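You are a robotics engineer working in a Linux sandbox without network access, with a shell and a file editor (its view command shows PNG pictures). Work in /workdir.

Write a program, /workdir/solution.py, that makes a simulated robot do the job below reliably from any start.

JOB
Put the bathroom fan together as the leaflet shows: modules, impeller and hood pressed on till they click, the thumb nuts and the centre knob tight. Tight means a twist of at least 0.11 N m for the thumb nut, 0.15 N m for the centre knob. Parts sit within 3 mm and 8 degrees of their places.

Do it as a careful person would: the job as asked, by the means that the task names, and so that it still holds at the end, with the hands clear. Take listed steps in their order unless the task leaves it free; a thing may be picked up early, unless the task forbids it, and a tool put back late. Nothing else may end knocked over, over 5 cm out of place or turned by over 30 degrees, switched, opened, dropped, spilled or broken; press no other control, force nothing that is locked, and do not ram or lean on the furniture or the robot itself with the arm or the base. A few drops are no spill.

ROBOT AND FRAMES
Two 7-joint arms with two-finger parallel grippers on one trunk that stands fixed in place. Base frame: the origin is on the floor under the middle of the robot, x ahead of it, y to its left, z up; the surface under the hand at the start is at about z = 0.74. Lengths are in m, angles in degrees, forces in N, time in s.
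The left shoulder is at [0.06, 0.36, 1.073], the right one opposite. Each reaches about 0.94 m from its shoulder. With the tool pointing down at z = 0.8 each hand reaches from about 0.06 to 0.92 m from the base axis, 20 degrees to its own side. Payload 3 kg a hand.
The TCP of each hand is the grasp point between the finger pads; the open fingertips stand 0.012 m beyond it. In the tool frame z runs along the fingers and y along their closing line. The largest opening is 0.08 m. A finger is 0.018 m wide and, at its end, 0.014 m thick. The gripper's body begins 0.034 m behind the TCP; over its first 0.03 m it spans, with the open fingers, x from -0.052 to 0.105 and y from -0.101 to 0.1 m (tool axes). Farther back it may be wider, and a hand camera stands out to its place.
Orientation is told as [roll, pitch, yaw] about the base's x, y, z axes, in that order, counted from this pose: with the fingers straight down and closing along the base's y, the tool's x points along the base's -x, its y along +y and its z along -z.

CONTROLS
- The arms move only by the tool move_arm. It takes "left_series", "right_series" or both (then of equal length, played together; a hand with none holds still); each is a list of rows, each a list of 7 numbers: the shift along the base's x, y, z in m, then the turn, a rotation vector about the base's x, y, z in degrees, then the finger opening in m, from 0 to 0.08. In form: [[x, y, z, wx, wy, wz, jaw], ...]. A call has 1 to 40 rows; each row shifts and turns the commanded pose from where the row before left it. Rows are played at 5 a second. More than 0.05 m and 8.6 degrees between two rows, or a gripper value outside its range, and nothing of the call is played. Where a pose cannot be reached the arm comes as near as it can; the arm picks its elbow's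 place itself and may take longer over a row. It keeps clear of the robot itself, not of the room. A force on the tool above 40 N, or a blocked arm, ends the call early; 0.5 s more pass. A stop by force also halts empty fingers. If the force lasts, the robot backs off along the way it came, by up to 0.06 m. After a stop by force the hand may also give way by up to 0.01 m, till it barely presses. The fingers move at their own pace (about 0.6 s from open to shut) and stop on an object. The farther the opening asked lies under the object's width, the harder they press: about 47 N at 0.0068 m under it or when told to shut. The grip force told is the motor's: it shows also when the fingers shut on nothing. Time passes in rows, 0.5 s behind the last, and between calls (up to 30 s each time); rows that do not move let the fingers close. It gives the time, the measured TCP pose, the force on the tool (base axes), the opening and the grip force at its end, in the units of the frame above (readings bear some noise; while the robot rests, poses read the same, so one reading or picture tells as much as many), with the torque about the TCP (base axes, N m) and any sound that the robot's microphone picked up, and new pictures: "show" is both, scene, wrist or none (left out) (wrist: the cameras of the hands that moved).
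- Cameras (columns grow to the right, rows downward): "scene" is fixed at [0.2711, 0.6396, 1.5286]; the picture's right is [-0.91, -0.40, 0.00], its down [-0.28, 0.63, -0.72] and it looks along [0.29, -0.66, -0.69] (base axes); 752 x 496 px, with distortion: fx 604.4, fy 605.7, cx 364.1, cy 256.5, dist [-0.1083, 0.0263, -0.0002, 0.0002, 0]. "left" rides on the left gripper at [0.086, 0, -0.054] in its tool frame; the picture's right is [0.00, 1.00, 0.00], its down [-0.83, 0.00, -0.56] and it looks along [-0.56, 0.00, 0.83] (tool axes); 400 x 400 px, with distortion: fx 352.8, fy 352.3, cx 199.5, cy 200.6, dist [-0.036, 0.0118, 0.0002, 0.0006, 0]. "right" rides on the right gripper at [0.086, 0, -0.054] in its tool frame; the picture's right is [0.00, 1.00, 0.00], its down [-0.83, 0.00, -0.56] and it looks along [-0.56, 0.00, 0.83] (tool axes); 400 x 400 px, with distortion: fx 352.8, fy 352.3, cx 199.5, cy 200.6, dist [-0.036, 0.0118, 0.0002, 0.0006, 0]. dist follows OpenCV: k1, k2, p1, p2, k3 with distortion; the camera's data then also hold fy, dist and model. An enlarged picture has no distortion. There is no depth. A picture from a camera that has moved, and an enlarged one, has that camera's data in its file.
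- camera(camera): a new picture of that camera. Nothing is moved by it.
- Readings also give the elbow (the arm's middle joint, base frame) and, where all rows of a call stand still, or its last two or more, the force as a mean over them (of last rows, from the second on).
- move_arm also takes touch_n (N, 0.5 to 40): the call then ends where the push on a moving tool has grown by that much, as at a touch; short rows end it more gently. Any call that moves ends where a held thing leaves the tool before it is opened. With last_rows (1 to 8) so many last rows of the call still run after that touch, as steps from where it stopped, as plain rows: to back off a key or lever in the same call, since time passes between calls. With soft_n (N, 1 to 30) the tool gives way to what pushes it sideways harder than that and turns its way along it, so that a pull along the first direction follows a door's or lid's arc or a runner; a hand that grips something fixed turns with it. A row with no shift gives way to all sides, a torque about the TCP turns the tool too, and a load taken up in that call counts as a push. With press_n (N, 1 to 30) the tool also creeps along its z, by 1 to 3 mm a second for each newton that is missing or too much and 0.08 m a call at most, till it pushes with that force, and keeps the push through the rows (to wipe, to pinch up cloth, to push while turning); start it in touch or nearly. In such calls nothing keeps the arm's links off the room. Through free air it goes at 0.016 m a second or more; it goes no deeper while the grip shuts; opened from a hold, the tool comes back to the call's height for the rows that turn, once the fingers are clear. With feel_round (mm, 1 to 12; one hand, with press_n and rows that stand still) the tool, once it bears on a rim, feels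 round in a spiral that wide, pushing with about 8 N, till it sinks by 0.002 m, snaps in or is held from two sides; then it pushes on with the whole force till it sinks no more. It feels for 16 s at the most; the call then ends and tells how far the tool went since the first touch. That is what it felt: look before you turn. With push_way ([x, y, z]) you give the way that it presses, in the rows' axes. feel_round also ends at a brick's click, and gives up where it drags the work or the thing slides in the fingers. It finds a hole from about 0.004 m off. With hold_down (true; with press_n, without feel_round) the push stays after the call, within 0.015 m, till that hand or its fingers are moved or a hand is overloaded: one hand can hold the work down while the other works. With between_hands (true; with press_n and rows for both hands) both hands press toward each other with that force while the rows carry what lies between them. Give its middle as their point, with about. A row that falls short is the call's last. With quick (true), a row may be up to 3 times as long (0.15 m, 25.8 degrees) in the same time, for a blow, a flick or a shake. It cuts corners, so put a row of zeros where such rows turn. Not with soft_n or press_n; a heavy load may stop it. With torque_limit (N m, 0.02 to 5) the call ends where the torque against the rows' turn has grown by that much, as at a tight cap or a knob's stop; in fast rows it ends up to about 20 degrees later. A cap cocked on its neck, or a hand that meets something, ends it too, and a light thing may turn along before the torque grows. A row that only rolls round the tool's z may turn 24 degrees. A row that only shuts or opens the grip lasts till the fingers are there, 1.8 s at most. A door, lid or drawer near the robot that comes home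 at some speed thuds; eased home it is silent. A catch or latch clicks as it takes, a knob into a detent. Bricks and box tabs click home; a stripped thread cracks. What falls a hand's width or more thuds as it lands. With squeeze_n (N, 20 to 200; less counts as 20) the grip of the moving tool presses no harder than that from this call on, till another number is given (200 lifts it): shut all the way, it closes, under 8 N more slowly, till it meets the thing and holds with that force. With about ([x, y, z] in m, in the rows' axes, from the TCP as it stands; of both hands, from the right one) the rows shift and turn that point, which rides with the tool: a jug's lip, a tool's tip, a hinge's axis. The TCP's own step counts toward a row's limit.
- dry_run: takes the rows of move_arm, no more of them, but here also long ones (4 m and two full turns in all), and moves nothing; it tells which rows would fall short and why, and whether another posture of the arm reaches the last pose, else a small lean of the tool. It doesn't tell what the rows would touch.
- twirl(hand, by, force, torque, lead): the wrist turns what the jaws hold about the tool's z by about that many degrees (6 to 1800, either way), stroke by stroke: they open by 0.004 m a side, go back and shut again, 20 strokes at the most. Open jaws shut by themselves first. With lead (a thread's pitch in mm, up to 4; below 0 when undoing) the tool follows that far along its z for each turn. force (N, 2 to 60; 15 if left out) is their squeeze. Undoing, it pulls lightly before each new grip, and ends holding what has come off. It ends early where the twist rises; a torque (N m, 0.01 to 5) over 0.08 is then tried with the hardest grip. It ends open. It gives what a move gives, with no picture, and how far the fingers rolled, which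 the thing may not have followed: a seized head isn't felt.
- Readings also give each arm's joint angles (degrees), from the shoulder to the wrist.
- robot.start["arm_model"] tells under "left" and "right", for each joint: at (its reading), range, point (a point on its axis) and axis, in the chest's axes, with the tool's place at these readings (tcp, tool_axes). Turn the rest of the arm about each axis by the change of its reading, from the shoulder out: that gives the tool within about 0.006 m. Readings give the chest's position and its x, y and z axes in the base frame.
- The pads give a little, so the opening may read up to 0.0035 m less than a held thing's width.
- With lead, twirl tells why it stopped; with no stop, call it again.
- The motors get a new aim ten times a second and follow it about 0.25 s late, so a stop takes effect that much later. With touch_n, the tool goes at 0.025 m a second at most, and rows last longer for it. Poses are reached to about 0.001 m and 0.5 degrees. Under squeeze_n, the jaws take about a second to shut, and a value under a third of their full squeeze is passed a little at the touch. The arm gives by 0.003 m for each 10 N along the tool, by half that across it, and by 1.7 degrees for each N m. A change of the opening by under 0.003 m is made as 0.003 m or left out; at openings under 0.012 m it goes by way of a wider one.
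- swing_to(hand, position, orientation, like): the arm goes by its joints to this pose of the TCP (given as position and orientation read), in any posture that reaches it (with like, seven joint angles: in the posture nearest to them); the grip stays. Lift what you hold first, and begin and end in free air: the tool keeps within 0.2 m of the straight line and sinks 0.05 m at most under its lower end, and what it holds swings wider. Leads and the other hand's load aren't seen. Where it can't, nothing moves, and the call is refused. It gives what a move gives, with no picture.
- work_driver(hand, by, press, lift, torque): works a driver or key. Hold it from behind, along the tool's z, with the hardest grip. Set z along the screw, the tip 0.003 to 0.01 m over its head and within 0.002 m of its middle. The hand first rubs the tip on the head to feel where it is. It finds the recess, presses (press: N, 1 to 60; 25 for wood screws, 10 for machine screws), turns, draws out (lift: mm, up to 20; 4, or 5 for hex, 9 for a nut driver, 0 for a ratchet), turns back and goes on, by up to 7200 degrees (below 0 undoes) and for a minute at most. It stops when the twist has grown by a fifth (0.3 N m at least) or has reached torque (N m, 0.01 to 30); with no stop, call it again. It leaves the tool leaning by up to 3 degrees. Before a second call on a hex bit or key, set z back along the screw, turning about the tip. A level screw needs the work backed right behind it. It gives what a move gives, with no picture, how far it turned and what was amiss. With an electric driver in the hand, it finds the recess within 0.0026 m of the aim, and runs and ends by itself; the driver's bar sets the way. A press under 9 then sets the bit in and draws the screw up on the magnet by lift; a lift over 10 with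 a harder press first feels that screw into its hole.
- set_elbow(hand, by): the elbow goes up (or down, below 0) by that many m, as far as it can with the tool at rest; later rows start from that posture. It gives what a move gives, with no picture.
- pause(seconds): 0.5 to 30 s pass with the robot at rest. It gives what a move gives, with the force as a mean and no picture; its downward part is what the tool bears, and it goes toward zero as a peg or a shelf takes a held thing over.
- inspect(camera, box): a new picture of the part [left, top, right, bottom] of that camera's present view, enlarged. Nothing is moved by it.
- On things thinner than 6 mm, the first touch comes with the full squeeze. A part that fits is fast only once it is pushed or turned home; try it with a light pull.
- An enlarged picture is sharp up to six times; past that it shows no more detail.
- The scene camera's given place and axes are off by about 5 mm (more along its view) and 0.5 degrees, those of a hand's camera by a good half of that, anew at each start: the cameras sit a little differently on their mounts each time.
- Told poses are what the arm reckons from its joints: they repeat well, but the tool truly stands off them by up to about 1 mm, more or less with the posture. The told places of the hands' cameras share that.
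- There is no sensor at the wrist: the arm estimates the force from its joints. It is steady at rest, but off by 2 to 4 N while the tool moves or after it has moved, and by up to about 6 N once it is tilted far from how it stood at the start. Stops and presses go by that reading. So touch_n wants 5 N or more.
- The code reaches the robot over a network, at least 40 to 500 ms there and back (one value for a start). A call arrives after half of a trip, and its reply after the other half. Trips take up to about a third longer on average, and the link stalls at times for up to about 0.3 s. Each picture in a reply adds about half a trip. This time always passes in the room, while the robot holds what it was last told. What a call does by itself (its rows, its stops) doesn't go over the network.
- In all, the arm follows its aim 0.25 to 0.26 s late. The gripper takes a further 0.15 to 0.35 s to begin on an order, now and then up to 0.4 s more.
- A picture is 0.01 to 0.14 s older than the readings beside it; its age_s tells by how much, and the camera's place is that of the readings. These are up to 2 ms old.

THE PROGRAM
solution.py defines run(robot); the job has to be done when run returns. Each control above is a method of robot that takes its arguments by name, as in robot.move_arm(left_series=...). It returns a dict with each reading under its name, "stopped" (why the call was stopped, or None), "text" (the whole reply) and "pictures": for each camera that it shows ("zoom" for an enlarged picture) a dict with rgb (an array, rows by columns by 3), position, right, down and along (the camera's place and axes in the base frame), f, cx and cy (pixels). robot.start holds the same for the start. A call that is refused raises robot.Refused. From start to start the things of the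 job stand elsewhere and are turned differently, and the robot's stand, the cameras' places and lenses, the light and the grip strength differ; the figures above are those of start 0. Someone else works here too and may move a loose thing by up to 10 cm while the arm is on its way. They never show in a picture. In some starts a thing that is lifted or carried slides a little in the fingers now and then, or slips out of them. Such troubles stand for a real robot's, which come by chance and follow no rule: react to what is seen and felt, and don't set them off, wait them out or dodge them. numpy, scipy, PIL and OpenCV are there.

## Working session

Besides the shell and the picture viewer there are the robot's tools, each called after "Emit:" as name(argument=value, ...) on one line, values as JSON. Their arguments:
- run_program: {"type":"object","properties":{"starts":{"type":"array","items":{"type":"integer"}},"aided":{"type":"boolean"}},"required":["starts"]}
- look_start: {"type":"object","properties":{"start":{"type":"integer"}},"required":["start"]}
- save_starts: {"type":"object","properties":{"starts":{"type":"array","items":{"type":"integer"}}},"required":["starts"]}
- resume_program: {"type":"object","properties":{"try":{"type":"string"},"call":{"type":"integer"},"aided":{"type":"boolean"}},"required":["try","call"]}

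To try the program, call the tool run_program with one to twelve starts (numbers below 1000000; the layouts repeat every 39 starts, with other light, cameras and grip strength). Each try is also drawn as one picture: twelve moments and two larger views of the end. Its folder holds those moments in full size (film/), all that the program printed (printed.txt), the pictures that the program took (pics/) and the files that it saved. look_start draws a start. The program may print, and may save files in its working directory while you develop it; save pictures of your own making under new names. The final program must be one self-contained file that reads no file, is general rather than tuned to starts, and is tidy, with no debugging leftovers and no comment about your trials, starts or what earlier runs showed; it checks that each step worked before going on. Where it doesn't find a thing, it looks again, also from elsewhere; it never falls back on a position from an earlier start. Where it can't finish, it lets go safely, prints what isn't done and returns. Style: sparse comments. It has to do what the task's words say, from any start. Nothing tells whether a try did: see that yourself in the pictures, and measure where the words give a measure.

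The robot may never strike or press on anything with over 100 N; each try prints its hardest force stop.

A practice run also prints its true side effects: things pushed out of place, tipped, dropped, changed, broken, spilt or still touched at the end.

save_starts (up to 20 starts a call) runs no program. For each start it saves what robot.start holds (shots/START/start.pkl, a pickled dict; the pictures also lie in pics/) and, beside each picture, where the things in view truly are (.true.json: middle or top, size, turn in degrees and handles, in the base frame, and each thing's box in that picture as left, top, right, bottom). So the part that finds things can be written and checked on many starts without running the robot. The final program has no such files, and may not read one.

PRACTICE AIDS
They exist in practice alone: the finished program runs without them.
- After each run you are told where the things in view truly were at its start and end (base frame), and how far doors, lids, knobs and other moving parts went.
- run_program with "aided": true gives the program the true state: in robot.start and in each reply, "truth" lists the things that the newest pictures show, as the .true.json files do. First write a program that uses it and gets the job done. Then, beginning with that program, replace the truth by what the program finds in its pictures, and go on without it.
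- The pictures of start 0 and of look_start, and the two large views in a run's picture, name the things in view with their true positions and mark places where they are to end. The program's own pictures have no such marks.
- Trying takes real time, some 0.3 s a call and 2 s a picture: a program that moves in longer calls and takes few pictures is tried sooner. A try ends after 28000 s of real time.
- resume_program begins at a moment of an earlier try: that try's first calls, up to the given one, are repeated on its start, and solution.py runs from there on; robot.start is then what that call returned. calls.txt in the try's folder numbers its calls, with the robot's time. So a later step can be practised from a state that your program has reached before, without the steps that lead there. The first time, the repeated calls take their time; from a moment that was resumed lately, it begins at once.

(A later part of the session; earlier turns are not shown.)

View /workdir/tmp/m.png

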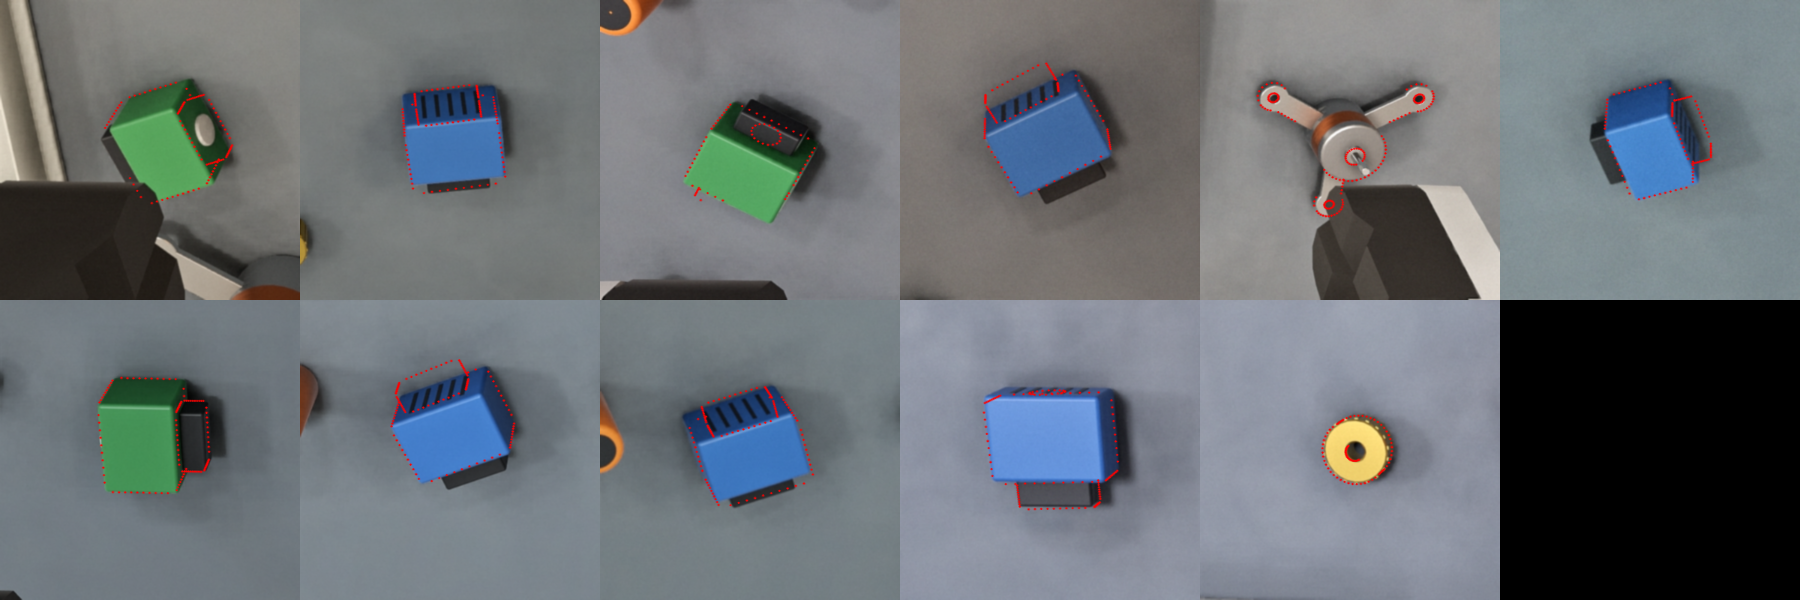

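```bash
cd /workdir; ls; ls dev dev/src dev/old; cat dev/build.sh; cat dev/src/10_geom.py
```

```text
__pycache__
data_e1
data_e2
dev
mont.py
pics
runs
shots
solution.py
start0
tmp
truth.pkl
dev:
build.sh
e1.py
e2.py
m1.py
m2.py
m3.py
m4.py
m5.py
m6.py
meas.py
off.py
old
s1.py
s2.py
src
t1.py
t2.py
t3.py
t4.py
t5.py
t6.py
t_common.py
t_phys.py
t_truth5.py
x_core.py

dev/old:
10_geom.py
20_models.py
30_vision.py
40_arm.py
40_arm_b.py

dev/src:
10_geom.py
20_models.py
30_vision.py
#!/bin/bash
# usage: build.sh [extra dev files...]
cd /workdir; cat dev/src/*.py > solution.py; for f in "$@"; do cat dev/$f >> solution.py; done; python3 -m py_compile solution.py
"""Puts the bathroom fan together.

Lengths are in mm and angles in degrees, in the base frame with z counted from the table top.
Poses are 4 x 4 matrices.
"""
import itertools
from collections import namedtuple
from dataclasses import dataclass

import cv2
import numpy as np
from numpy.linalg import inv, norm
from scipy.spatial import ConvexHull
from scipy.spatial.transform import Rotation

TABLE = np.array([0.0, 0.0, 740.0])
X, Y, Z = np.eye(3)


class Trouble(Exception):
    """A step did not work."""


# ---------------------------------------------------------------- geometry

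def shift(x=0.0, y=0.0, z=0.0):
    pose = np.eye(4)
    pose[:3, 3] = x, y, z
    return pose


def turn(x=0.0, y=0.0, z=0.0):
    pose = np.eye(4)
    pose[:3, :3] = cv2.Rodrigues(np.radians([x, y, z]).astype(float))[0]
    return pose


def flat(x, y, z=0.0, yaw=0.0):
    return shift(x, y, z) @ turn(z=yaw)


DOWN = turn(y=180)


def tool(x, y, z, yaw=0.0, tilt=0.0):
    """A hand pose. A positive tilt lowers the camera's side."""
    return flat(x, y, z, yaw) @ turn(y=-tilt) @ DOWN


def place(pose, points):
    return np.asarray(points, float) @ pose[:3, :3].T + pose[:3, 3]


def spun(pose, angle, centre):
    """A pose turned about the vertical through a point."""
    return flat(*centre[:2], 0, angle) @ shift(*-np.asarray(centre[:2])) @ pose


def level(pose, z):
    return shift(z=z - pose[2, 3]) @ pose


def rotvec(pose):
    return Rotation.from_matrix(pose[:3, :3]).as_rotvec(degrees=True)


def wrap(angle, period=360.0):
    return (angle + period / 2) % period - period / 2


def heading(vector):
    return np.degrees(np.arctan2(vector[..., 1], vector[..., 0]))


def lean(pose):
    return np.degrees(np.arccos(np.clip(pose[..., 2, 2], -1, 1)))


def apart(a, b):
    return norm((a - b)[..., :2, 3], axis=-1)


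def spoke(angles):
    a = np.radians(angles)
    return np.stack([np.cos(a), np.sin(a), 0 * a], -1)


def block(xs, ys, zs):
    return np.array(list(itertools.product(xs, ys, zs)), float)


def drum(radius, low, high, at=(0, 0), n=16):
    rim = spoke(np.arange(n) * 360 / n) * radius + (*at[:2], 0)
    return np.vstack([rim + low * Z, rim + high * Z])


class Shape:
    """A body made of convex solids, each given by its corners."""

    def __init__(self, *solids):
        self.solids = solids
        self.faces = [np.unique(ConvexHull(solid).equations.round(4), axis=0) for solid in solids]
        self.corners = np.vstack(solids)
        self.middle = (self.corners.min(0) + self.corners.max(0)) / 2
        self.radius = norm(self.corners - self.middle, axis=1).max()

    def hides(self, pose, points, eye):
        """Which points the body keeps from the eye. Its own skin hides nothing."""
        points, eye = place(inv(pose), points), place(inv(pose), eye)
        hidden = np.zeros(len(points), bool)
        for faces in self.faces:
            a, b = (p @ faces[:, :3].T + faces[:, 3] + 0.9 for p in (points, eye))
            crossing = a / np.where(a == b, 1, a - b)
            enter = np.where(a > 0, np.where(b > 0, 1, crossing), 0).max(1)
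            hidden |= enter < np.where((a <= 0) & (b > 0), crossing, 1).min(1)
        return hidden
```

```bash
cd /workdir; cat dev/src/20_models.py; cat dev/src/30_vision.py
```

```text
# ---------------------------------------------------------------- what the parts look like
# An edge model has one row per sample: point, tangent, outward direction, the normals of the two
# faces that meet there (equal for a marking), and the colour by which inside exceeds outside.

BRIGHT = np.ones(3) / 3
DARK = -BRIGHT
GREEN = np.array([-0.5, 1.0, -0.5])
BLUE = np.array([-0.8, 0.0, 0.8])
WARM = -BLUE
ANY = np.zeros(3)


def samples(points, tangent, out, face, other, colour):
    return np.stack(np.broadcast_arrays(points, tangent, out, face, other, colour), 1).astype(float)


def circle(radius, z, colour, face=None, at=(0, 0), angles=None, inward=False):
    """A marking on a level face or, with face, the outline of a cylinder's end."""
    out = spoke(np.arange(0, 360, 7.5) if angles is None else np.asarray(angles, float))
    points, tangent = out * radius + (*at[:2], z), np.cross(Z, out)
    if face is None:
        return samples(points, tangent, -out if inward else out, Z, Z, colour)
    return samples(points, tangent, out + face, face, out, colour)


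def line(a, b, out, colour, faces=(Z, Z), n=8, margin=0.12):
    a, b = np.array(a, float), np.array(b, float)
    points = a + np.outer(np.linspace(margin, 1 - margin, n), b - a)
    return samples(points, (b - a) / norm(b - a), out, *faces, colour)


def oblong(width, depth, z, colour, face=None, at=(0, 0), n=8, margin=0.12):
    half, rows = np.array([width, depth, 0]) / 2, []
    for out in (X, Y, -X, -Y):
        middle, along = out * half + (*at[:2], z), np.cross(Z, out) * half
        kind = (out, colour, (Z, Z)) if face is None else (out + face, colour, (face, out))
        rows.append(line(middle - along, middle + along, *kind, n, margin))
    return np.vstack(rows)


def cylinder(radius, low, high, colour):
    sides = [line(spoke(a) * radius + low * Z, spoke(a) * radius + high * Z, spoke(a), colour,
                  (spoke(a - 8), spoke(a + 8)), int(3 + (high - low) / 4)) for a in range(0, 360, 15)]
    return np.vstack([circle(radius, high, colour, Z), circle(radius, low, colour, -Z)] + sides)


def cuboid(xs, ys, zs, colour, bevel=0.0):
    ends, rows = np.array([xs, ys, zs], float), []
    for k, i, j in itertools.product(range(3), (0, 1), (0, 1)):
        u, v = (k + 1) % 3, (k + 2) % 3
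        faces = np.eye(3)[u] * (2 * i - 1), np.eye(3)[v] * (2 * j - 1)
        corner = np.eye(3)[u] * ends[u, i] + np.eye(3)[v] * ends[v, j] - bevel * sum(faces)
        a, b = corner + np.outer(ends[k], np.eye(3)[k])
        rows.append(line(a, b, sum(faces), colour, faces, 10))
    return np.vstack(rows)


STUDS = spoke(np.array([90, 210, 330])) * 55
SOCKETS = {"timer module": (-53, 57), "humidity module": (53, 57), "capacitor": (0, -61)}
TINTS = {"timer module": GREEN, "humidity module": BLUE}


def plate_edges():
    rows = [oblong(163.9, 163.9, 19.9, DARK, n=14), oblong(181.6, 181.6, 0.2, BRIGHT, -Z, n=10),
            circle(13.6, 15.5, WARM, Z, SOCKETS["capacitor"]),
            circle(10.55, 15.5, X, at=SOCKETS["capacitor"], inward=True)]
    for name, tint in TINTS.items():
        rows.append(oblong(25.1, 11, 13.8, DARK, at=SOCKETS[name], n=6, margin=0.2))
        rows.append(oblong(35.7, 21.7, 13.8, tint, Z, SOCKETS[name], 7))
    for a in range(0, 360, 30):
        rows.append(circle(39.8, 4.1, DARK, angles=a + np.linspace(7, 23, 4)))
        rows.append(circle(25.95, 4.1, DARK, angles=a + np.linspace(8, 22, 3), inward=True))
        for out in (spoke(a + 90), spoke(a - 90)):
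            ends = np.outer((26, 40), spoke(a)) + 1.65 * out + 4.8 * Z
            rows.append(line(*ends, out + Z, BRIGHT, (Z, out), 3, 0.25))
    return np.vstack(rows)


def plate_shape():
    walls = [place(turn(z=a), block((82, 84.5), (-84.5, 84.5), (4, 20))) for a in range(0, 360, 90)]
    studs = [drum(radius, 4, top, stud, 8) for stud in STUDS for radius, top in ((7.5, 10), (2.7, 37))]
    sockets = [block((-18, 18), (-11, 11), (4, 14)) + (*SOCKETS[name], 0) for name in TINTS]
    return Shape(block((-91, 91), (-91, 91), (0, 4)), drum(13.6, 4, 15.5, SOCKETS["capacitor"]),
                 *walls, *studs, *sockets)


def motor_edges():
    rows = [circle(20.9, 35.3, ANY, Z), circle(6, 39.4, ANY, angles=range(0, 360, 15))]
    for stud in STUDS:
        a = heading(stud)
        rows.append(circle(3.27, 13.2, DARK, at=stud, angles=range(0, 360, 20)))
        rows.append(circle(9.43, 13.2, BRIGHT, Z, stud, a + np.linspace(-115, 115, 20)))
        rows.append(circle(9.43, 10.5, ANY, -Z, stud, a + np.linspace(-115, 115, 12)))
        for out in (spoke(a + 90), spoke(a - 90)):
            rows.append(line(*(np.outer((30, 48), spoke(a)) + 7 * out + 13.2 * Z), out + Z, BRIGHT, (Z, out), 6))
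    return np.vstack(rows)


def motor_shape():
    arms = [np.vstack([drum(9.4, 10.5, 13.2, stud, 8), drum(5, 10.5, 13.2, n=4)]) for stud in STUDS]
    return Shape(drum(21, 0, 35.3), drum(3, 35, 57.5, n=8), *arms)


def hood_edges():
    out = spoke(np.add.outer(np.arange(0, 360, 45), (12, 22.5, 33)).ravel())
    rows = [oblong(177.7, 177.7, 77.7, BRIGHT, Z, n=24),
            samples(out * 49.6 + 77.8 * Z, np.cross(Z, out), Z - out, Z, -out, BRIGHT)]
    for radius, side in itertools.product((22.2, 29.17, 36.14, 43.1), (out, -out)):
        rows.append(samples(out * radius + side * 1.35 + 78.1 * Z, np.cross(Z, out), Z + side, Z, side, BRIGHT))
    for a, side in itertools.product(range(0, 360, 45), (90, -90)):
        ends = np.outer((25.7, 46.6), spoke(a)) + 1.68 * spoke(a + side) + 78.1 * Z
        rows.append(line(*ends, spoke(a + side) + Z, BRIGHT, (Z, spoke(a + side)), 4, 0))
    return np.vstack(rows)


def module_edges(name):
    return np.vstack([cuboid((-18, 18), (-11, 11), (9, 35), TINTS[name], 0.45),
                      cuboid((-12, 12), (-5, 5), (0, 9), DARK, 0.15),
                      circle(5.5, 36.2, X, angles=range(0, 360, 20))])


def leaflet_edges():
    foot, top = np.array([-45.0, 0, 0]), np.array([148.0, 0, 265])
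    face = (np.cross(top - foot, Y) / norm(top - foot),) * 2
    sides = [line(foot + 210 * out, top + 210 * out, out, BRIGHT, face, 30, 0.02) for out in (Y, -Y)]
    return np.vstack([line(foot - 210 * Y, foot + 210 * Y, foot - top, BRIGHT, face, 30, 0.02), *sides])


# Tones are logarithms of brightness, red over blue and green over both, relative to the table,
# followed by how much each may vary.
TABLE_TONE = (0, 0, 0, 0.35, 0.05, 0.05)
WHITE = (0.55, 0.07, 0, 0.2, 0.06, 0.05)
SLOTTED = (0.05, 0.07, 0, 0.5, 0.07, 0.05)
STEEL = (0.22, 0.09, 0, 0.25, 0.04, 0.05)
BLACK = (-1.1, 0.05, 0, 0.45, 0.15, 0.1)


@dataclass(eq=False)
class Kind:
    name: str
    shape: Shape
    edges: np.ndarray
    patches: tuple           # the height at which they are seen, then rings: inner and outer radius, tone
    period: int = 0          # the turn after which it is the same again; 0 if round
    count: int = 1
    grip: float = 0.0        # height of the TCP on it
    widths: tuple = ()       # across the places where it is held, along its x and y
    squeeze: float = 40.0
    rests: tuple = (np.eye(4),)


def module(name, tone):
    shape = Shape(block((-18, 18), (-11, 11), (9, 35)), block((-12, 12), (-5, 5), (0, 9)))
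    rests = np.eye(4), shift(z=11) @ turn(x=90) @ shift(z=-22), shift(z=18) @ turn(y=90) @ shift(z=-22)
    return Kind(name, shape, module_edges(name), (18, (0, 11, tone), (32, 38, TABLE_TONE)), 180,
                grip=33, widths=(36, 22), squeeze=200, rests=rests)


PLATE = Kind("back plate", plate_shape(), plate_edges(),
             (4, (0, 21, WHITE), (29, 37, (-0.2, 0.07, 0, 0.35, 0.07, 0.05)), (44, 70, WHITE),
              (115, 140, TABLE_TONE)), 360)
HOOD = Kind("hood", Shape(block((-89, 89), (-89, 89), (0, 78)), drum(15, 78, 97), drum(3, 97, 122, n=8)),
            hood_edges(), (78, (22, 47, (0.15, 0.07, 0, 0.25, 0.07, 0.05)), (55, 84, WHITE), (130, 160, TABLE_TONE)),
            90, grip=95, widths=(30,), squeeze=200)
LEAFLET = Kind("leaflet", Shape(np.vstack([block((-45, 148), (-210, 210), [0]), block([148], (-210, 210), [265])])),
               leaflet_edges(), (), 360)
DISC = Kind("front disc", Shape(drum(72, 0, 3, n=24), drum(20, 3, 16)),
            np.vstack([circle(71.6, 3, BRIGHT, Z), circle(71.6, 0, WARM, -Z), circle(3.58, 16, DARK)]),
            (3, (24, 66, (0.53, 0.19, 0.03, 0.2, 0.06, 0.05)), (77, 84, TABLE_TONE)), grip=18, widths=(40,))
MAT = Kind("filter mat", Shape(drum(60, 0, 4.2, n=24), drum(24, 4, 15)),
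           np.vstack([circle(60, 4.2, DARK, Z), circle(55.9, 4.2, BRIGHT), circle(24, 15, DARK, Z),
                      circle(24, 4.2, DARK, -Z)]),
           (8, (0, 21, BLACK), (30, 50, (0.3, -0.18, 0, 0.2, 0.07, 0.05))), grip=18, widths=(48,))
IMPELLER = Kind("impeller", Shape(drum(17, 0, 25.3), drum(48, 0, 14.5)),
                np.vstack([circle(3.37, 24.9, DARK), circle(17, 24.9, ANY, Z)]),
                (16, (0, 38, (-0.12, -0.68, 0.38, 0.35, 0.2, 0.12))), grip=28.5, widths=(34,), squeeze=200)
MOTOR = Kind("motor", motor_shape(), motor_edges(), (35, (0, 19, STEEL), (36, 46, TABLE_TONE)), 120,
             grip=28, widths=(42,))
TIMER = module("timer module", (-0.08, -0.08, 0.52, 0.35, 0.12, 0.15))
HUMIDITY = module("humidity module", (-0.03, -0.8, 0.02, 0.35, 0.22, 0.1))
CAPACITOR = Kind("capacitor", Shape(drum(10, 0, 34)),
                 np.vstack([cylinder(9.9, 1.3, 32.7, WARM), circle(7, 34.2, DARK)]),
                 (22, (0, 9, (-0.15, 1.0, 0, 0.4, 0.4, 0.08)), (28, 34, TABLE_TONE)), grip=34, widths=(20,))
NUT = Kind("thumb nut", Shape(drum(10, 0, 12)),
           np.vstack([cylinder(10.05, 0.6, 11.3, WARM), circle(2.65, 11.6, DARK, Z)]),
           (9, (0, 8, (-0.06, 0.8, 0.22, 0.4, 0.3, 0.08)), (16, 21, TABLE_TONE)), count=3, grip=14, widths=(20,))
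BUSH = Kind("rubber bush", Shape(drum(8, 0, 10)), cylinder(7.95, 0.9, 9.1, DARK),
            (6, (0, 6, BLACK), (14, 19, TABLE_TONE)), count=3, grip=13.5, widths=(16,), squeeze=20)
KNOB = Kind("centre knob", Shape(drum(13, 0, 14.6)),
            np.vstack([circle(12.5, 14.6, BRIGHT), circle(12.7, 0.3, ANY, -Z, angles=range(0, 360, 15))]),
            (15, (0, 10, STEEL), (19, 24, TABLE_TONE)), grip=16, widths=(26,))
LANDMARKS = (PLATE, HOOD, LEAFLET)
KINDS = (*LANDMARKS, DISC, MAT, IMPELLER, TIMER, HUMIDITY, CAPACITOR, NUT, BUSH, MOTOR, KNOB)

# ---------------------------------------------------------------- measuring in pictures

Fit = namedtuple("Fit", "pose support seen")


class View:
    """An undistorted picture, its camera, and the shapes and poses of what may stand in the way."""

    def __init__(self, picture, mount, blockers):
        u, _, v = np.linalg.svd(np.array([picture[k] for k in ("right", "down", "along")], float).T)
        self.told = shift(*(np.array(picture["position"]) * 1000 - TABLE))
        self.told[:3, :3] = u @ v
        self.pose = self.told @ mount
        self.f, self.centre = picture["f"], np.array([picture["cx"], picture["cy"]])
        self.image = cv2.GaussianBlur(picture["rgb"].astype(np.float32), (0, 0), 0.8)
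        self.size = np.array(self.image.shape[1::-1])
        self.blockers = blockers

    def project(self, points):
        local = (points - self.pose[:3, 3]) @ self.pose[:3, :3]
        return local[..., :2] / np.maximum(local[..., 2:], 1.0) * self.f + self.centre

    def scale(self, point):
        return self.f / norm(point - self.pose[:3, 3])

    def shows(self, pixels):
        return np.all((pixels > 3) & (pixels < self.size - 4), -1)

    def uncovered(self):
        mask = np.ones(self.image.shape[:2], np.float32)
        for shape, pose in self.blockers:
            for solid in shape.solids:
                pixels = np.clip(self.project(place(pose, solid)), -9000, 9000)
                cv2.fillConvexPoly(mask, cv2.convexHull(pixels.round().astype(np.int32)), 0)
        return cv2.erode(mask, np.ones((3, 3)))


def sample(image, pixels):
    pixels = pixels.astype(np.float32)
    return cv2.remap(image, pixels[..., 0], pixels[..., 1], cv2.INTER_LINEAR, borderMode=cv2.BORDER_REPLICATE)


def candidates(view, kind, most):
    """Places where the picture has a kind's colours, the likeliest first."""
    free = view.uncovered()
    tones = np.log(view.image + 12) @ np.array([BRIGHT, (1, 0, -1), GREEN], np.float32).T
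    half = len(free) // 2
    far = tones[half:][free[half:] > 0]
    if not len(far):
        return []
    low, high = np.percentile(far[:, 0], (10, 45))
    tones -= np.median(far[(far[:, 0] >= low) & (far[:, 0] <= high)], 0)
    z, *rings = kind.patches
    grid = np.stack(np.meshgrid(np.arange(260, 1160, 2), np.arange(-800, 800, 2), [z]), -1)[:, :, 0]
    pixels = view.project(grid)
    shown, score = sample(free, pixels) * view.shows(pixels), 1.0
    for inner, outer, tone in rings:
        like = np.exp(-0.5 * np.sum(((tones - tone[:3]) / tone[3:]) ** 2, 2)).astype(np.float32)
        steps = np.arange(-(outer // 2), outer // 2 + 1) * 2
        distance = np.hypot(*np.meshgrid(steps, steps))
        ring = ((distance >= inner) & (distance <= outer)).astype(np.float32)
        seen, alike = (cv2.filter2D(part, -1, ring / ring.sum()) for part in (shown, shown * sample(like, pixels)))
        score = score * np.maximum(alike, 0) / np.maximum(seen, 0.4 if tone is TABLE_TONE else 0.85)
    score, found = score ** (1 / len(rings)), []
    while len(found) < most and score.max() > 0.3:
        found.append(grid.reshape(-1, 3)[score.argmax()] * (1, 1, 0))
        score[norm((grid - found[-1])[..., :2], axis=2) < kind.shape.radius + 4] = 0
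    return found


def visible(view, kind, pose):
    """The model's samples that the camera sees, with their pixels and outward normals there."""
    eye, points = view.pose[:3, 3], place(pose, kind.edges[:, 0])
    tangent, out, face, other = np.moveaxis(kind.edges[:, 1:5] @ pose[:3, :3].T, 1, 0)
    sight = (points - eye) / norm(points - eye, axis=1, keepdims=True)
    a, b = np.sum(sight * face, 1), np.sum(sight * other, 1)
    pixels = view.project(points)
    keep = np.where(np.all(face == other, 1), a < -0.1, a * b < 0) & view.shows(pixels)
    for shape, at in [(kind.shape, pose), *view.blockers]:
        near = keep & (norm(np.cross(sight, place(at, shape.middle) - eye), axis=1) < shape.radius)
        if near.any():
            keep[near] = ~shape.hides(at, points[near], eye)
    along = view.project(points + 0.1 * tangent) - pixels
    normals = along[:, ::-1] * (1, -1) / (norm(along, axis=1, keepdims=True) + 1e-9)
    normals *= np.sign(np.sum(normals * (view.project(points + 0.1 * out) - pixels), 1))[:, None]
    return kind.edges[keep], pixels[keep], normals[keep]


def contrast(step, colours):
    """Strength of a colour step (samples x trials x rgb) in the sense that each sample expects."""
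    signed = np.einsum("nsk,nk->ns", step, colours)
    return np.where(colours.any(1)[:, None], signed, norm(step, axis=2) / 2)


def match(view, kind, pose, window):
    """Looks across each visible sample for its edge. Gives model points, pixels found, normals, count."""
    edges, pixels, normals = visible(view, kind, pose)
    if not len(edges):
        return np.zeros((0, 3)), np.zeros((0, 2)), np.zeros((0, 2)), 0
    steps = np.arange(-window - 1, window + 1.01, 0.5)
    track = pixels[:, None] + normals[:, None] * steps[:, None]
    aside = normals[:, None, ::-1] * (1.5, -1.5)
    profile = sum(sample(view.image, track + k * aside) for k in (-1, 0, 1)) / 3
    strength = contrast(profile[:, :-2] - profile[:, 2:], edges[:, 5])
    best = np.argmax(strength[:, 1:-1], 1) + 1
    a, b, c = (strength[np.arange(len(best)), best + k] for k in (-1, 0, 1))
    offset = steps[best + 1] + 0.25 * np.clip((a - c) / np.minimum(a - 2 * b + c, -1e-6), -2, 2)
    good = (b > 2.0) & (b >= a) & (b >= c)
    return edges[good, 0], (pixels + normals * offset[:, None])[good], normals[good], len(edges)


def nudge(step):
    return shift(*step[:3]) @ turn(*step[3:])


def adjust(misses, start, spread, width):
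    """Robust Gauss-Newton on misses(x), with x held near zero by its expected spread."""
    x, free = start.copy(), np.flatnonzero(spread)
    for _ in range(3):
        miss = misses(x)
        slope = np.stack([(misses(x + 0.01 * np.eye(len(x))[k]) - miss) / 0.01 for k in free], 1)
        weight = 0.3 / (1 + (miss / width) ** 2) / width ** 2
        prior = 1 / spread[free] ** 2
        x[free] -= np.linalg.solve(slope.T @ (slope * weight[:, None]) + np.diag(prior),
                                   slope.T @ (weight * miss) + prior * x[free])
    return x


def fit(view, kind, pose, spread, reach=2.0, frame=None):
    """Refines a pose that is within reach mm. spread: how far it may shift and turn in frame's axes."""
    middle = place(pose, kind.shape.middle)
    frame = shift(*middle) if frame is None else frame
    spread, x, rest, scale = np.array(spread, float), np.zeros(6), inv(frame) @ pose, view.scale(middle)

    def moved(x):
        return frame @ nudge(x) @ rest

    def misses(x):
        return np.sum((view.project(place(moved(x), points)) - pixels) * normals, 1)

    for window in np.geomspace(max(3.0, reach * scale), max(2.5, 0.4 * scale), 5):
        points, pixels, normals, seen = match(view, kind, moved(x), window)
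        x = adjust(misses, x, spread, max(0.6, window / 4))
    return Fit(moved(x), np.sum(np.abs(misses(x)) < max(1.0, 0.25 * scale)) / max(seen, 1), seen)


def snap(view, kind, poses, reach):
    """The best of some poses, each tried at level shifts of up to reach mm."""
    scale = view.scale(poses[0][:3, 3])
    blur = max(1.0, reach * scale / 12)
    image = cv2.GaussianBlur(view.image, (0, 0), blur * 0.7)
    grid = np.arange(-reach, reach + 0.01, blur / scale)
    offsets = np.stack(np.meshgrid(grid, grid, [0.0]), -1).reshape(-1, 3)
    best = (-np.inf, poses[0])
    for pose in poses:
        shown, _, normals = visible(view, kind, pose)
        if len(shown) < 8:
            continue
        shown, normals = shown[::1 + len(shown) // 120], normals[::1 + len(shown) // 120, None]
        pixels = view.project(place(pose, shown[:, 0])[:, None] + offsets)
        step = sample(image, pixels - normals * blur) - sample(image, pixels + normals * blur)
        score = (np.tanh(contrast(step, shown[:, 5]) / 20) * view.shows(pixels)).sum(0) / (len(shown) + 8)
        if score.max() > best[0]:
            best = (score.max(), shift(*offsets[score.argmax()]) @ pose)
    return best[1]


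def settle(view, kind, poses, reach):
    """Finds a thing that rests at its known height, within reach mm of one of some poses."""
    pose = snap(view, kind, poses, reach)
    if reach > 25:
        pose = snap(view, kind, [spun(pose, a, pose[:3, 3]) for a in range(-6, 7, 2)], reach / 6)
    return fit(view, kind, pose, (5, 5, 0.05, 0, 0, 3 if kind.period or lean(pose) > 45 else 0), 2 + reach / 40)


def calibrate(views, kind, pose, mount):
    """The camera's true seat on its mount, from several views of one thing that stands on the table."""
    spread = np.array([3, 3, 3, 0.3, 0.3, 0.3] + [9, 9, 0, 0, 0, 9] + [0.25, 0.25, 0.25] * len(views), float)
    x = np.concatenate([mount[:3, 3], rotvec(mount), np.zeros(len(spread) - 6)])
    own = [fit(view, kind, snap(view, kind, [pose], 12), (5, 5, 5, 0.5, 0.5, 2), 3.0).pose for view in views]
    found = [match(view, kind, at, 2.5) for view, at in zip(views, own)]

    def misses(x):
        rows = []
        for view, (points, pixels, normals, _), error in zip(views, found, x[12:].reshape(-1, 3)):
            view.pose = shift(*error) @ view.told @ nudge(x[:6])
            rows.append(np.sum((view.project(place(pose @ nudge(x[6:12]), points)) - pixels) * normals, 1))
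        return np.concatenate(rows)

    for width in (8.0, 2.0, 0.6):
        x = adjust(misses, x, spread, width)
    return nudge(x[:6]), pose @ nudge(x[6:12]), np.median(np.abs(misses(x)))
```

```bash
cd /workdir; cat dev/old/40_arm.py; cat dev/off.py; cat tmp/a.py
```

```text
# ---------------------------------------------------------------- one arm and its camera

CAMERA = np.array([[0, -0.828, -0.5607, 86], [1, 0, 0, 0], [0, -0.5607, 0.828, -54], [0, 0, 0, 1]])


class Arm:
    def __init__(self, robot, side):
        self.robot, self.side = robot, side
        self.sign = 1 if side == "left" else -1
        self.shoulder = np.array([60, 360 * self.sign, 333.0])
        self.lens = (robot.start["pictures"].get(side) or robot.camera(camera=side)["pictures"][side])
        self.mount = np.eye(4)
        self.jaw = 80.0
        self.heard = ""
        self.take(robot.start)
        self.aim = self.pose

    def take(self, reply):
        self.reply = reply
        self.pose = shift(*(np.array(reply[self.side + "_position"]) * 1000 - TABLE))
        self.pose[:3, :3] = Rotation.from_euler("xyz", reply[self.side + "_orientation"], degrees=True).as_matrix()
        self.pose = self.pose @ DOWN
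        self.gap = reply[self.side + "_finger_gap"] * 1000
        self.force = np.array(reply[self.side + "_wrist_force"])
        self.note = " ".join(row for row in reply["text"].split("\n")
                             if not row.startswith(("left_", "right_", "chest", "clock")) and "allow a turn" not in row)
        self.heard += self.note
        return reply

    @property
    def at(self):
        return self.pose[:3, 3]

    def split(self, pose):
        """A pose's yaw, counted so that the wrist never turns through its stop, and the tilt that is left."""
        _, _, z, w = Rotation.from_matrix((pose @ DOWN)[:3, :3]).as_quat()
        middle = heading(pose[:3, 3] - self.shoulder) - 45 * self.sign
        yaw = middle + wrap(2 * np.degrees(np.arctan2(z, w)) - middle)
        return yaw, rotvec(turn(z=-yaw) @ pose @ DOWN)

    def path(self, goals, pace):
        poses = [self.aim]
        for goal in goals:
            start = poses[-1]
            a, b = (np.r_[p[:3, 3], np.hstack(self.split(p))] for p in (start, goal))
            n = int(np.ceil(max(1, norm((b - a)[:3]) / pace, norm((b - a)[3:]) / 8)))
            poses += [flat(*v[:4]) @ turn(*v[4:]) @ DOWN for v in np.linspace(a, b, n + 1)[1:]]
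        return poses

    def rows(self, poses):
        return [[*((b - a)[:3, 3] / 1000).tolist(), *rotvec(b @ inv(a)).tolist(), self.jaw / 1000]
                for a, b in zip(poses, poses[1:])]

    def play(self, poses, **options):
        """Moves through poses. Tells whether the last one was reached without a stop."""
        rows = self.rows(poses)
        for first in range(0, len(rows), 40):
            reply = self.take(self.robot.move_arm(**{self.side + "_series": rows[first:first + 40]}, **options))
            if reply["stopped"] or "out of reach" in reply["text"]:
                self.aim = self.pose
                return False
        self.aim = self.pose if "press_n" in options else poses[-1]
        return True

    def trim(self):
        """In free air the readings scatter about the commanded pose: this takes out the drift."""
        self.aim = shift(*(self.at + self.aim[:3, 3]) / 2) @ turn(*rotvec(self.pose @ inv(self.aim)) / 2) \
            @ shift(*-self.aim[:3, 3]) @ self.aim

    def go(self, *goals, pace=45.0, **options):
        if not self.play(self.path(goals, pace), **options):
            raise Trouble(f"the {self.side} hand was stopped on its way: {self.note}")
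        self.trim()

    def feel(self, *goals, pace=45.0, **options):
        return not self.play(self.path(goals, pace), **options)

    def grip(self, opening, **options):
        self.jaw = opening
        self.play([self.aim] * 2, **options)

    def look(self, point=None, radius=None):
        """A picture, enlarged about a point if one is given."""
        height, width = self.lens["rgb"].shape[:2]
        box = [0, 0, width, height]
        if point is not None:
            local = place(inv(self.pose @ CAMERA @ self.mount), point)
            half = np.clip(self.lens["f"] * radius / local[2], 34, width / 2)
            middle = local[:2] / local[2] * self.lens["f"] + (self.lens["cx"], self.lens["cy"])
            middle = np.clip(middle, half, np.array([width, height]) - half)
            box = np.r_[middle - half, middle + half].round().astype(int).tolist()
        view = View(self.robot.inspect(camera=self.side, box=box)["pictures"]["zoom"], self.mount)
        for side in (1, -1):
            for corners in (block((-10, 10), (-0.6, 15.5), (-7, 13)), block((-11.5, 11.5), (6, 27), (-35, -5))):
                view.cover(place(self.pose, (corners + Y * self.gap / 2) * (1, side, 1)))
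        return view

    def facing(self, point, distance, yaw=0.0, tilt=0.0):
        """The hand pose that has a point in the middle of the picture."""
        pose = tool(0, 0, 0, yaw, tilt)
        return shift(*(point - place(pose @ CAMERA, Z * distance))) @ pose

import sys,glob,json,pickle,os,time
import numpy as np, cv2
np.set_printoptions(suppress=True,precision=2,linewidth=200)
for f in sorted(glob.glob('/workdir/dev/src/*.py')): exec(compile(open(f).read(),f,'exec'))
BYNAME={k.name:k for k in KINDS}
def loadpic(png):
    p=json.load(open(png[:-4]+'.json')); p['rgb']=cv2.imread(png)[...,::-1].copy(); return p
def fmt(p): return f"{np.round(p[:3,3],2)} yaw {heading(p[:3,0]):.2f} lean {lean(p):.2f}"
def overlay(view,kind=None,pose=None,k=1):
    im=cv2.resize(view.image.clip(0,255).astype(np.uint8),None,fx=k,fy=k,interpolation=cv2.INTER_CUBIC)
    if kind is not None:
        for u in visible(view,kind,pose)[1]: cv2.circle(im,tuple(((u+.5)*k*16-8).astype(int)),14,(255,0,0),-1,cv2.LINE_AA,4)
    return im[...,::-1]
def sheet(ims,cols,name='/workdir/tmp/m.png'):
    ims=list(ims); ims+=[ims[0]*0]*(-len(ims)%cols); cv2.imwrite(name,np.vstack([np.hstack(ims[i:i+cols]) for i in range(0,len(ims),cols)]))
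def fingers0(gap): return Shape(*[(c+Y*gap/2)*(1,s,1) for s in(1,-1) for c in (block((-11,11),(-1.5,16.5),(-7,14)),block((-12.5,12.5),(5,28),(-35,-5)))])
def mkview(d,pose=None,gap=80):
    v=View.__new__(View); v.__dict__.update(d); v.rgb=cv2.imdecode(d['rgb'],1); v.image=cv2.GaussianBlur(v.rgb.astype(np.float32),(0,0),0.8); v.blockers=[(fingers0(gap),pose)] if pose is not None else []; return v
def survey(s):
    out=pickle.load(open(glob.glob(f'/workdir/runs/*_start{s}/survey.pkl')[-1],'rb'))
    for r in out: r['wide']=mkview(r['wide'],r['pose']); r['zooms']=[(t,mkview(z,r['pose'])) for t,z in r['zooms']]
    return out
TRUTH=pickle.load(open('/workdir/truth.pkl','rb'))
def tname(t): return t['name'].replace('fan ','')
def tpose(t):
    c=np.array(t['centre'])*1000; P=flat(c[0],c[1],0,t['yaw'])
    if 'motor' in t['name']: P=P@shift(y=-14)
    if 'module' in t['name']: P=P@shift(z=11)@turn(x=90)@shift(z=-18)
    return P
exec(open('/workdir/dev/off.py').read())
stat={}; ims=[]; sup={}
def hyps(kind,c):
    rest=kind.rests[len(kind.rests)>1]
    per=360 if len(kind.rests)>1 else kind.period
    return [flat(*c[:2],0,a)@rest for a in range(0,per or 1,8)]
for s in [0,1,2,3,4,6,7,8,9,10,11,12]:
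    P=tpose([t for t in TRUTH[s] if 'plate' in t['name']][0])
    for r in survey(s):
        v=r['wide']; base=list(v.blockers)
        for kind in KINDS:
            if kind is LEAFLET:
                if abs(r['pose'][1,3])<200:
                    f=settle(v,kind,[flat(P[0,3]+220,P[1,3],0,a) for a in range(-30,31,6)],180); print(s,r['side'][0],(f.pose-P)[:2,3].round(),round(heading(f.pose[:3,0])),round(f.support,2),f.seen,end='; ')
                    if f.support>.6: v.blockers.append((kind.shape,f.pose))
                continue
            cs=candidates(v,kind,kind.count+2)
            T=[t for t in TRUTH[s] if tname(t)==kind.name]
            st=stat.setdefault(kind.name,dict(hit=0,miss=0,false=0,rank=0,err=[]))
            cen=[place(tpose(t),kind.shape.middle) for t in T]
            for t,c in zip(T,cen):
                u=v.project(place(tpose(t),kind.shape.corners)); full=v.shows(u).all() and not base[0][0].hides(base[0][1],place(tpose(t),kind.shape.corners),v.pose[:3,3]).any()
                d=[norm((q-c)[:2]) for q in cs]
                if d and min(d)<22:
                    st['hit']+=1; st['err'].append(min(d)); st['rank']+=int(np.argmin(d)>=kind.count)
                    for t2,z in r['zooms']:
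                        if t2['centre']==t['centre'] or norm(np.array(t2['centre'])-t['centre'])<.002:
                            f=settle(z,kind,hyps(kind,cs[np.argmin(d)]),22); e=norm(place(f.pose,kind.shape.middle*(0,0,1))-place(tpose(t),kind.shape.middle*(0,0,1)))
                            dy=abs(wrap(heading(f.pose[:3,0])-t['yaw'],kind.period if len(kind.rests)==1 else 360)) if kind.period else 0
                            sup.setdefault(kind.name,[]).append((f.support,f.seen,e,dy))
                            if e>12 or dy>3 or f.support<.45: ims.append(overlay(z,kind,f.pose))
                elif full: st['miss']+=1; print('\nmiss',s,r['side'],kind.name,c,cs)
            st['false']+=sum(min(norm((q-c)[:2]) for c in cen)>=22 for q in cs) if cen else 0
            v.blockers+=[(kind.shape,tpose(t)) for t in T]
print()
for k,s in stat.items(): q=np.array(sup[k]); print(k,s['hit'],s['miss'],s['false'],s['rank'],np.round(np.percentile(s['err'],(50,100)),1),'sup',np.percentile(q[:,0],(0,20,50)),'seen',np.percentile(q[:,1],(0,50)),'err',q[:,2:].max(0))
print(len(ims)); sheet([cv2.resize(i,(300,300)) for i in ims[:18]],6)
```

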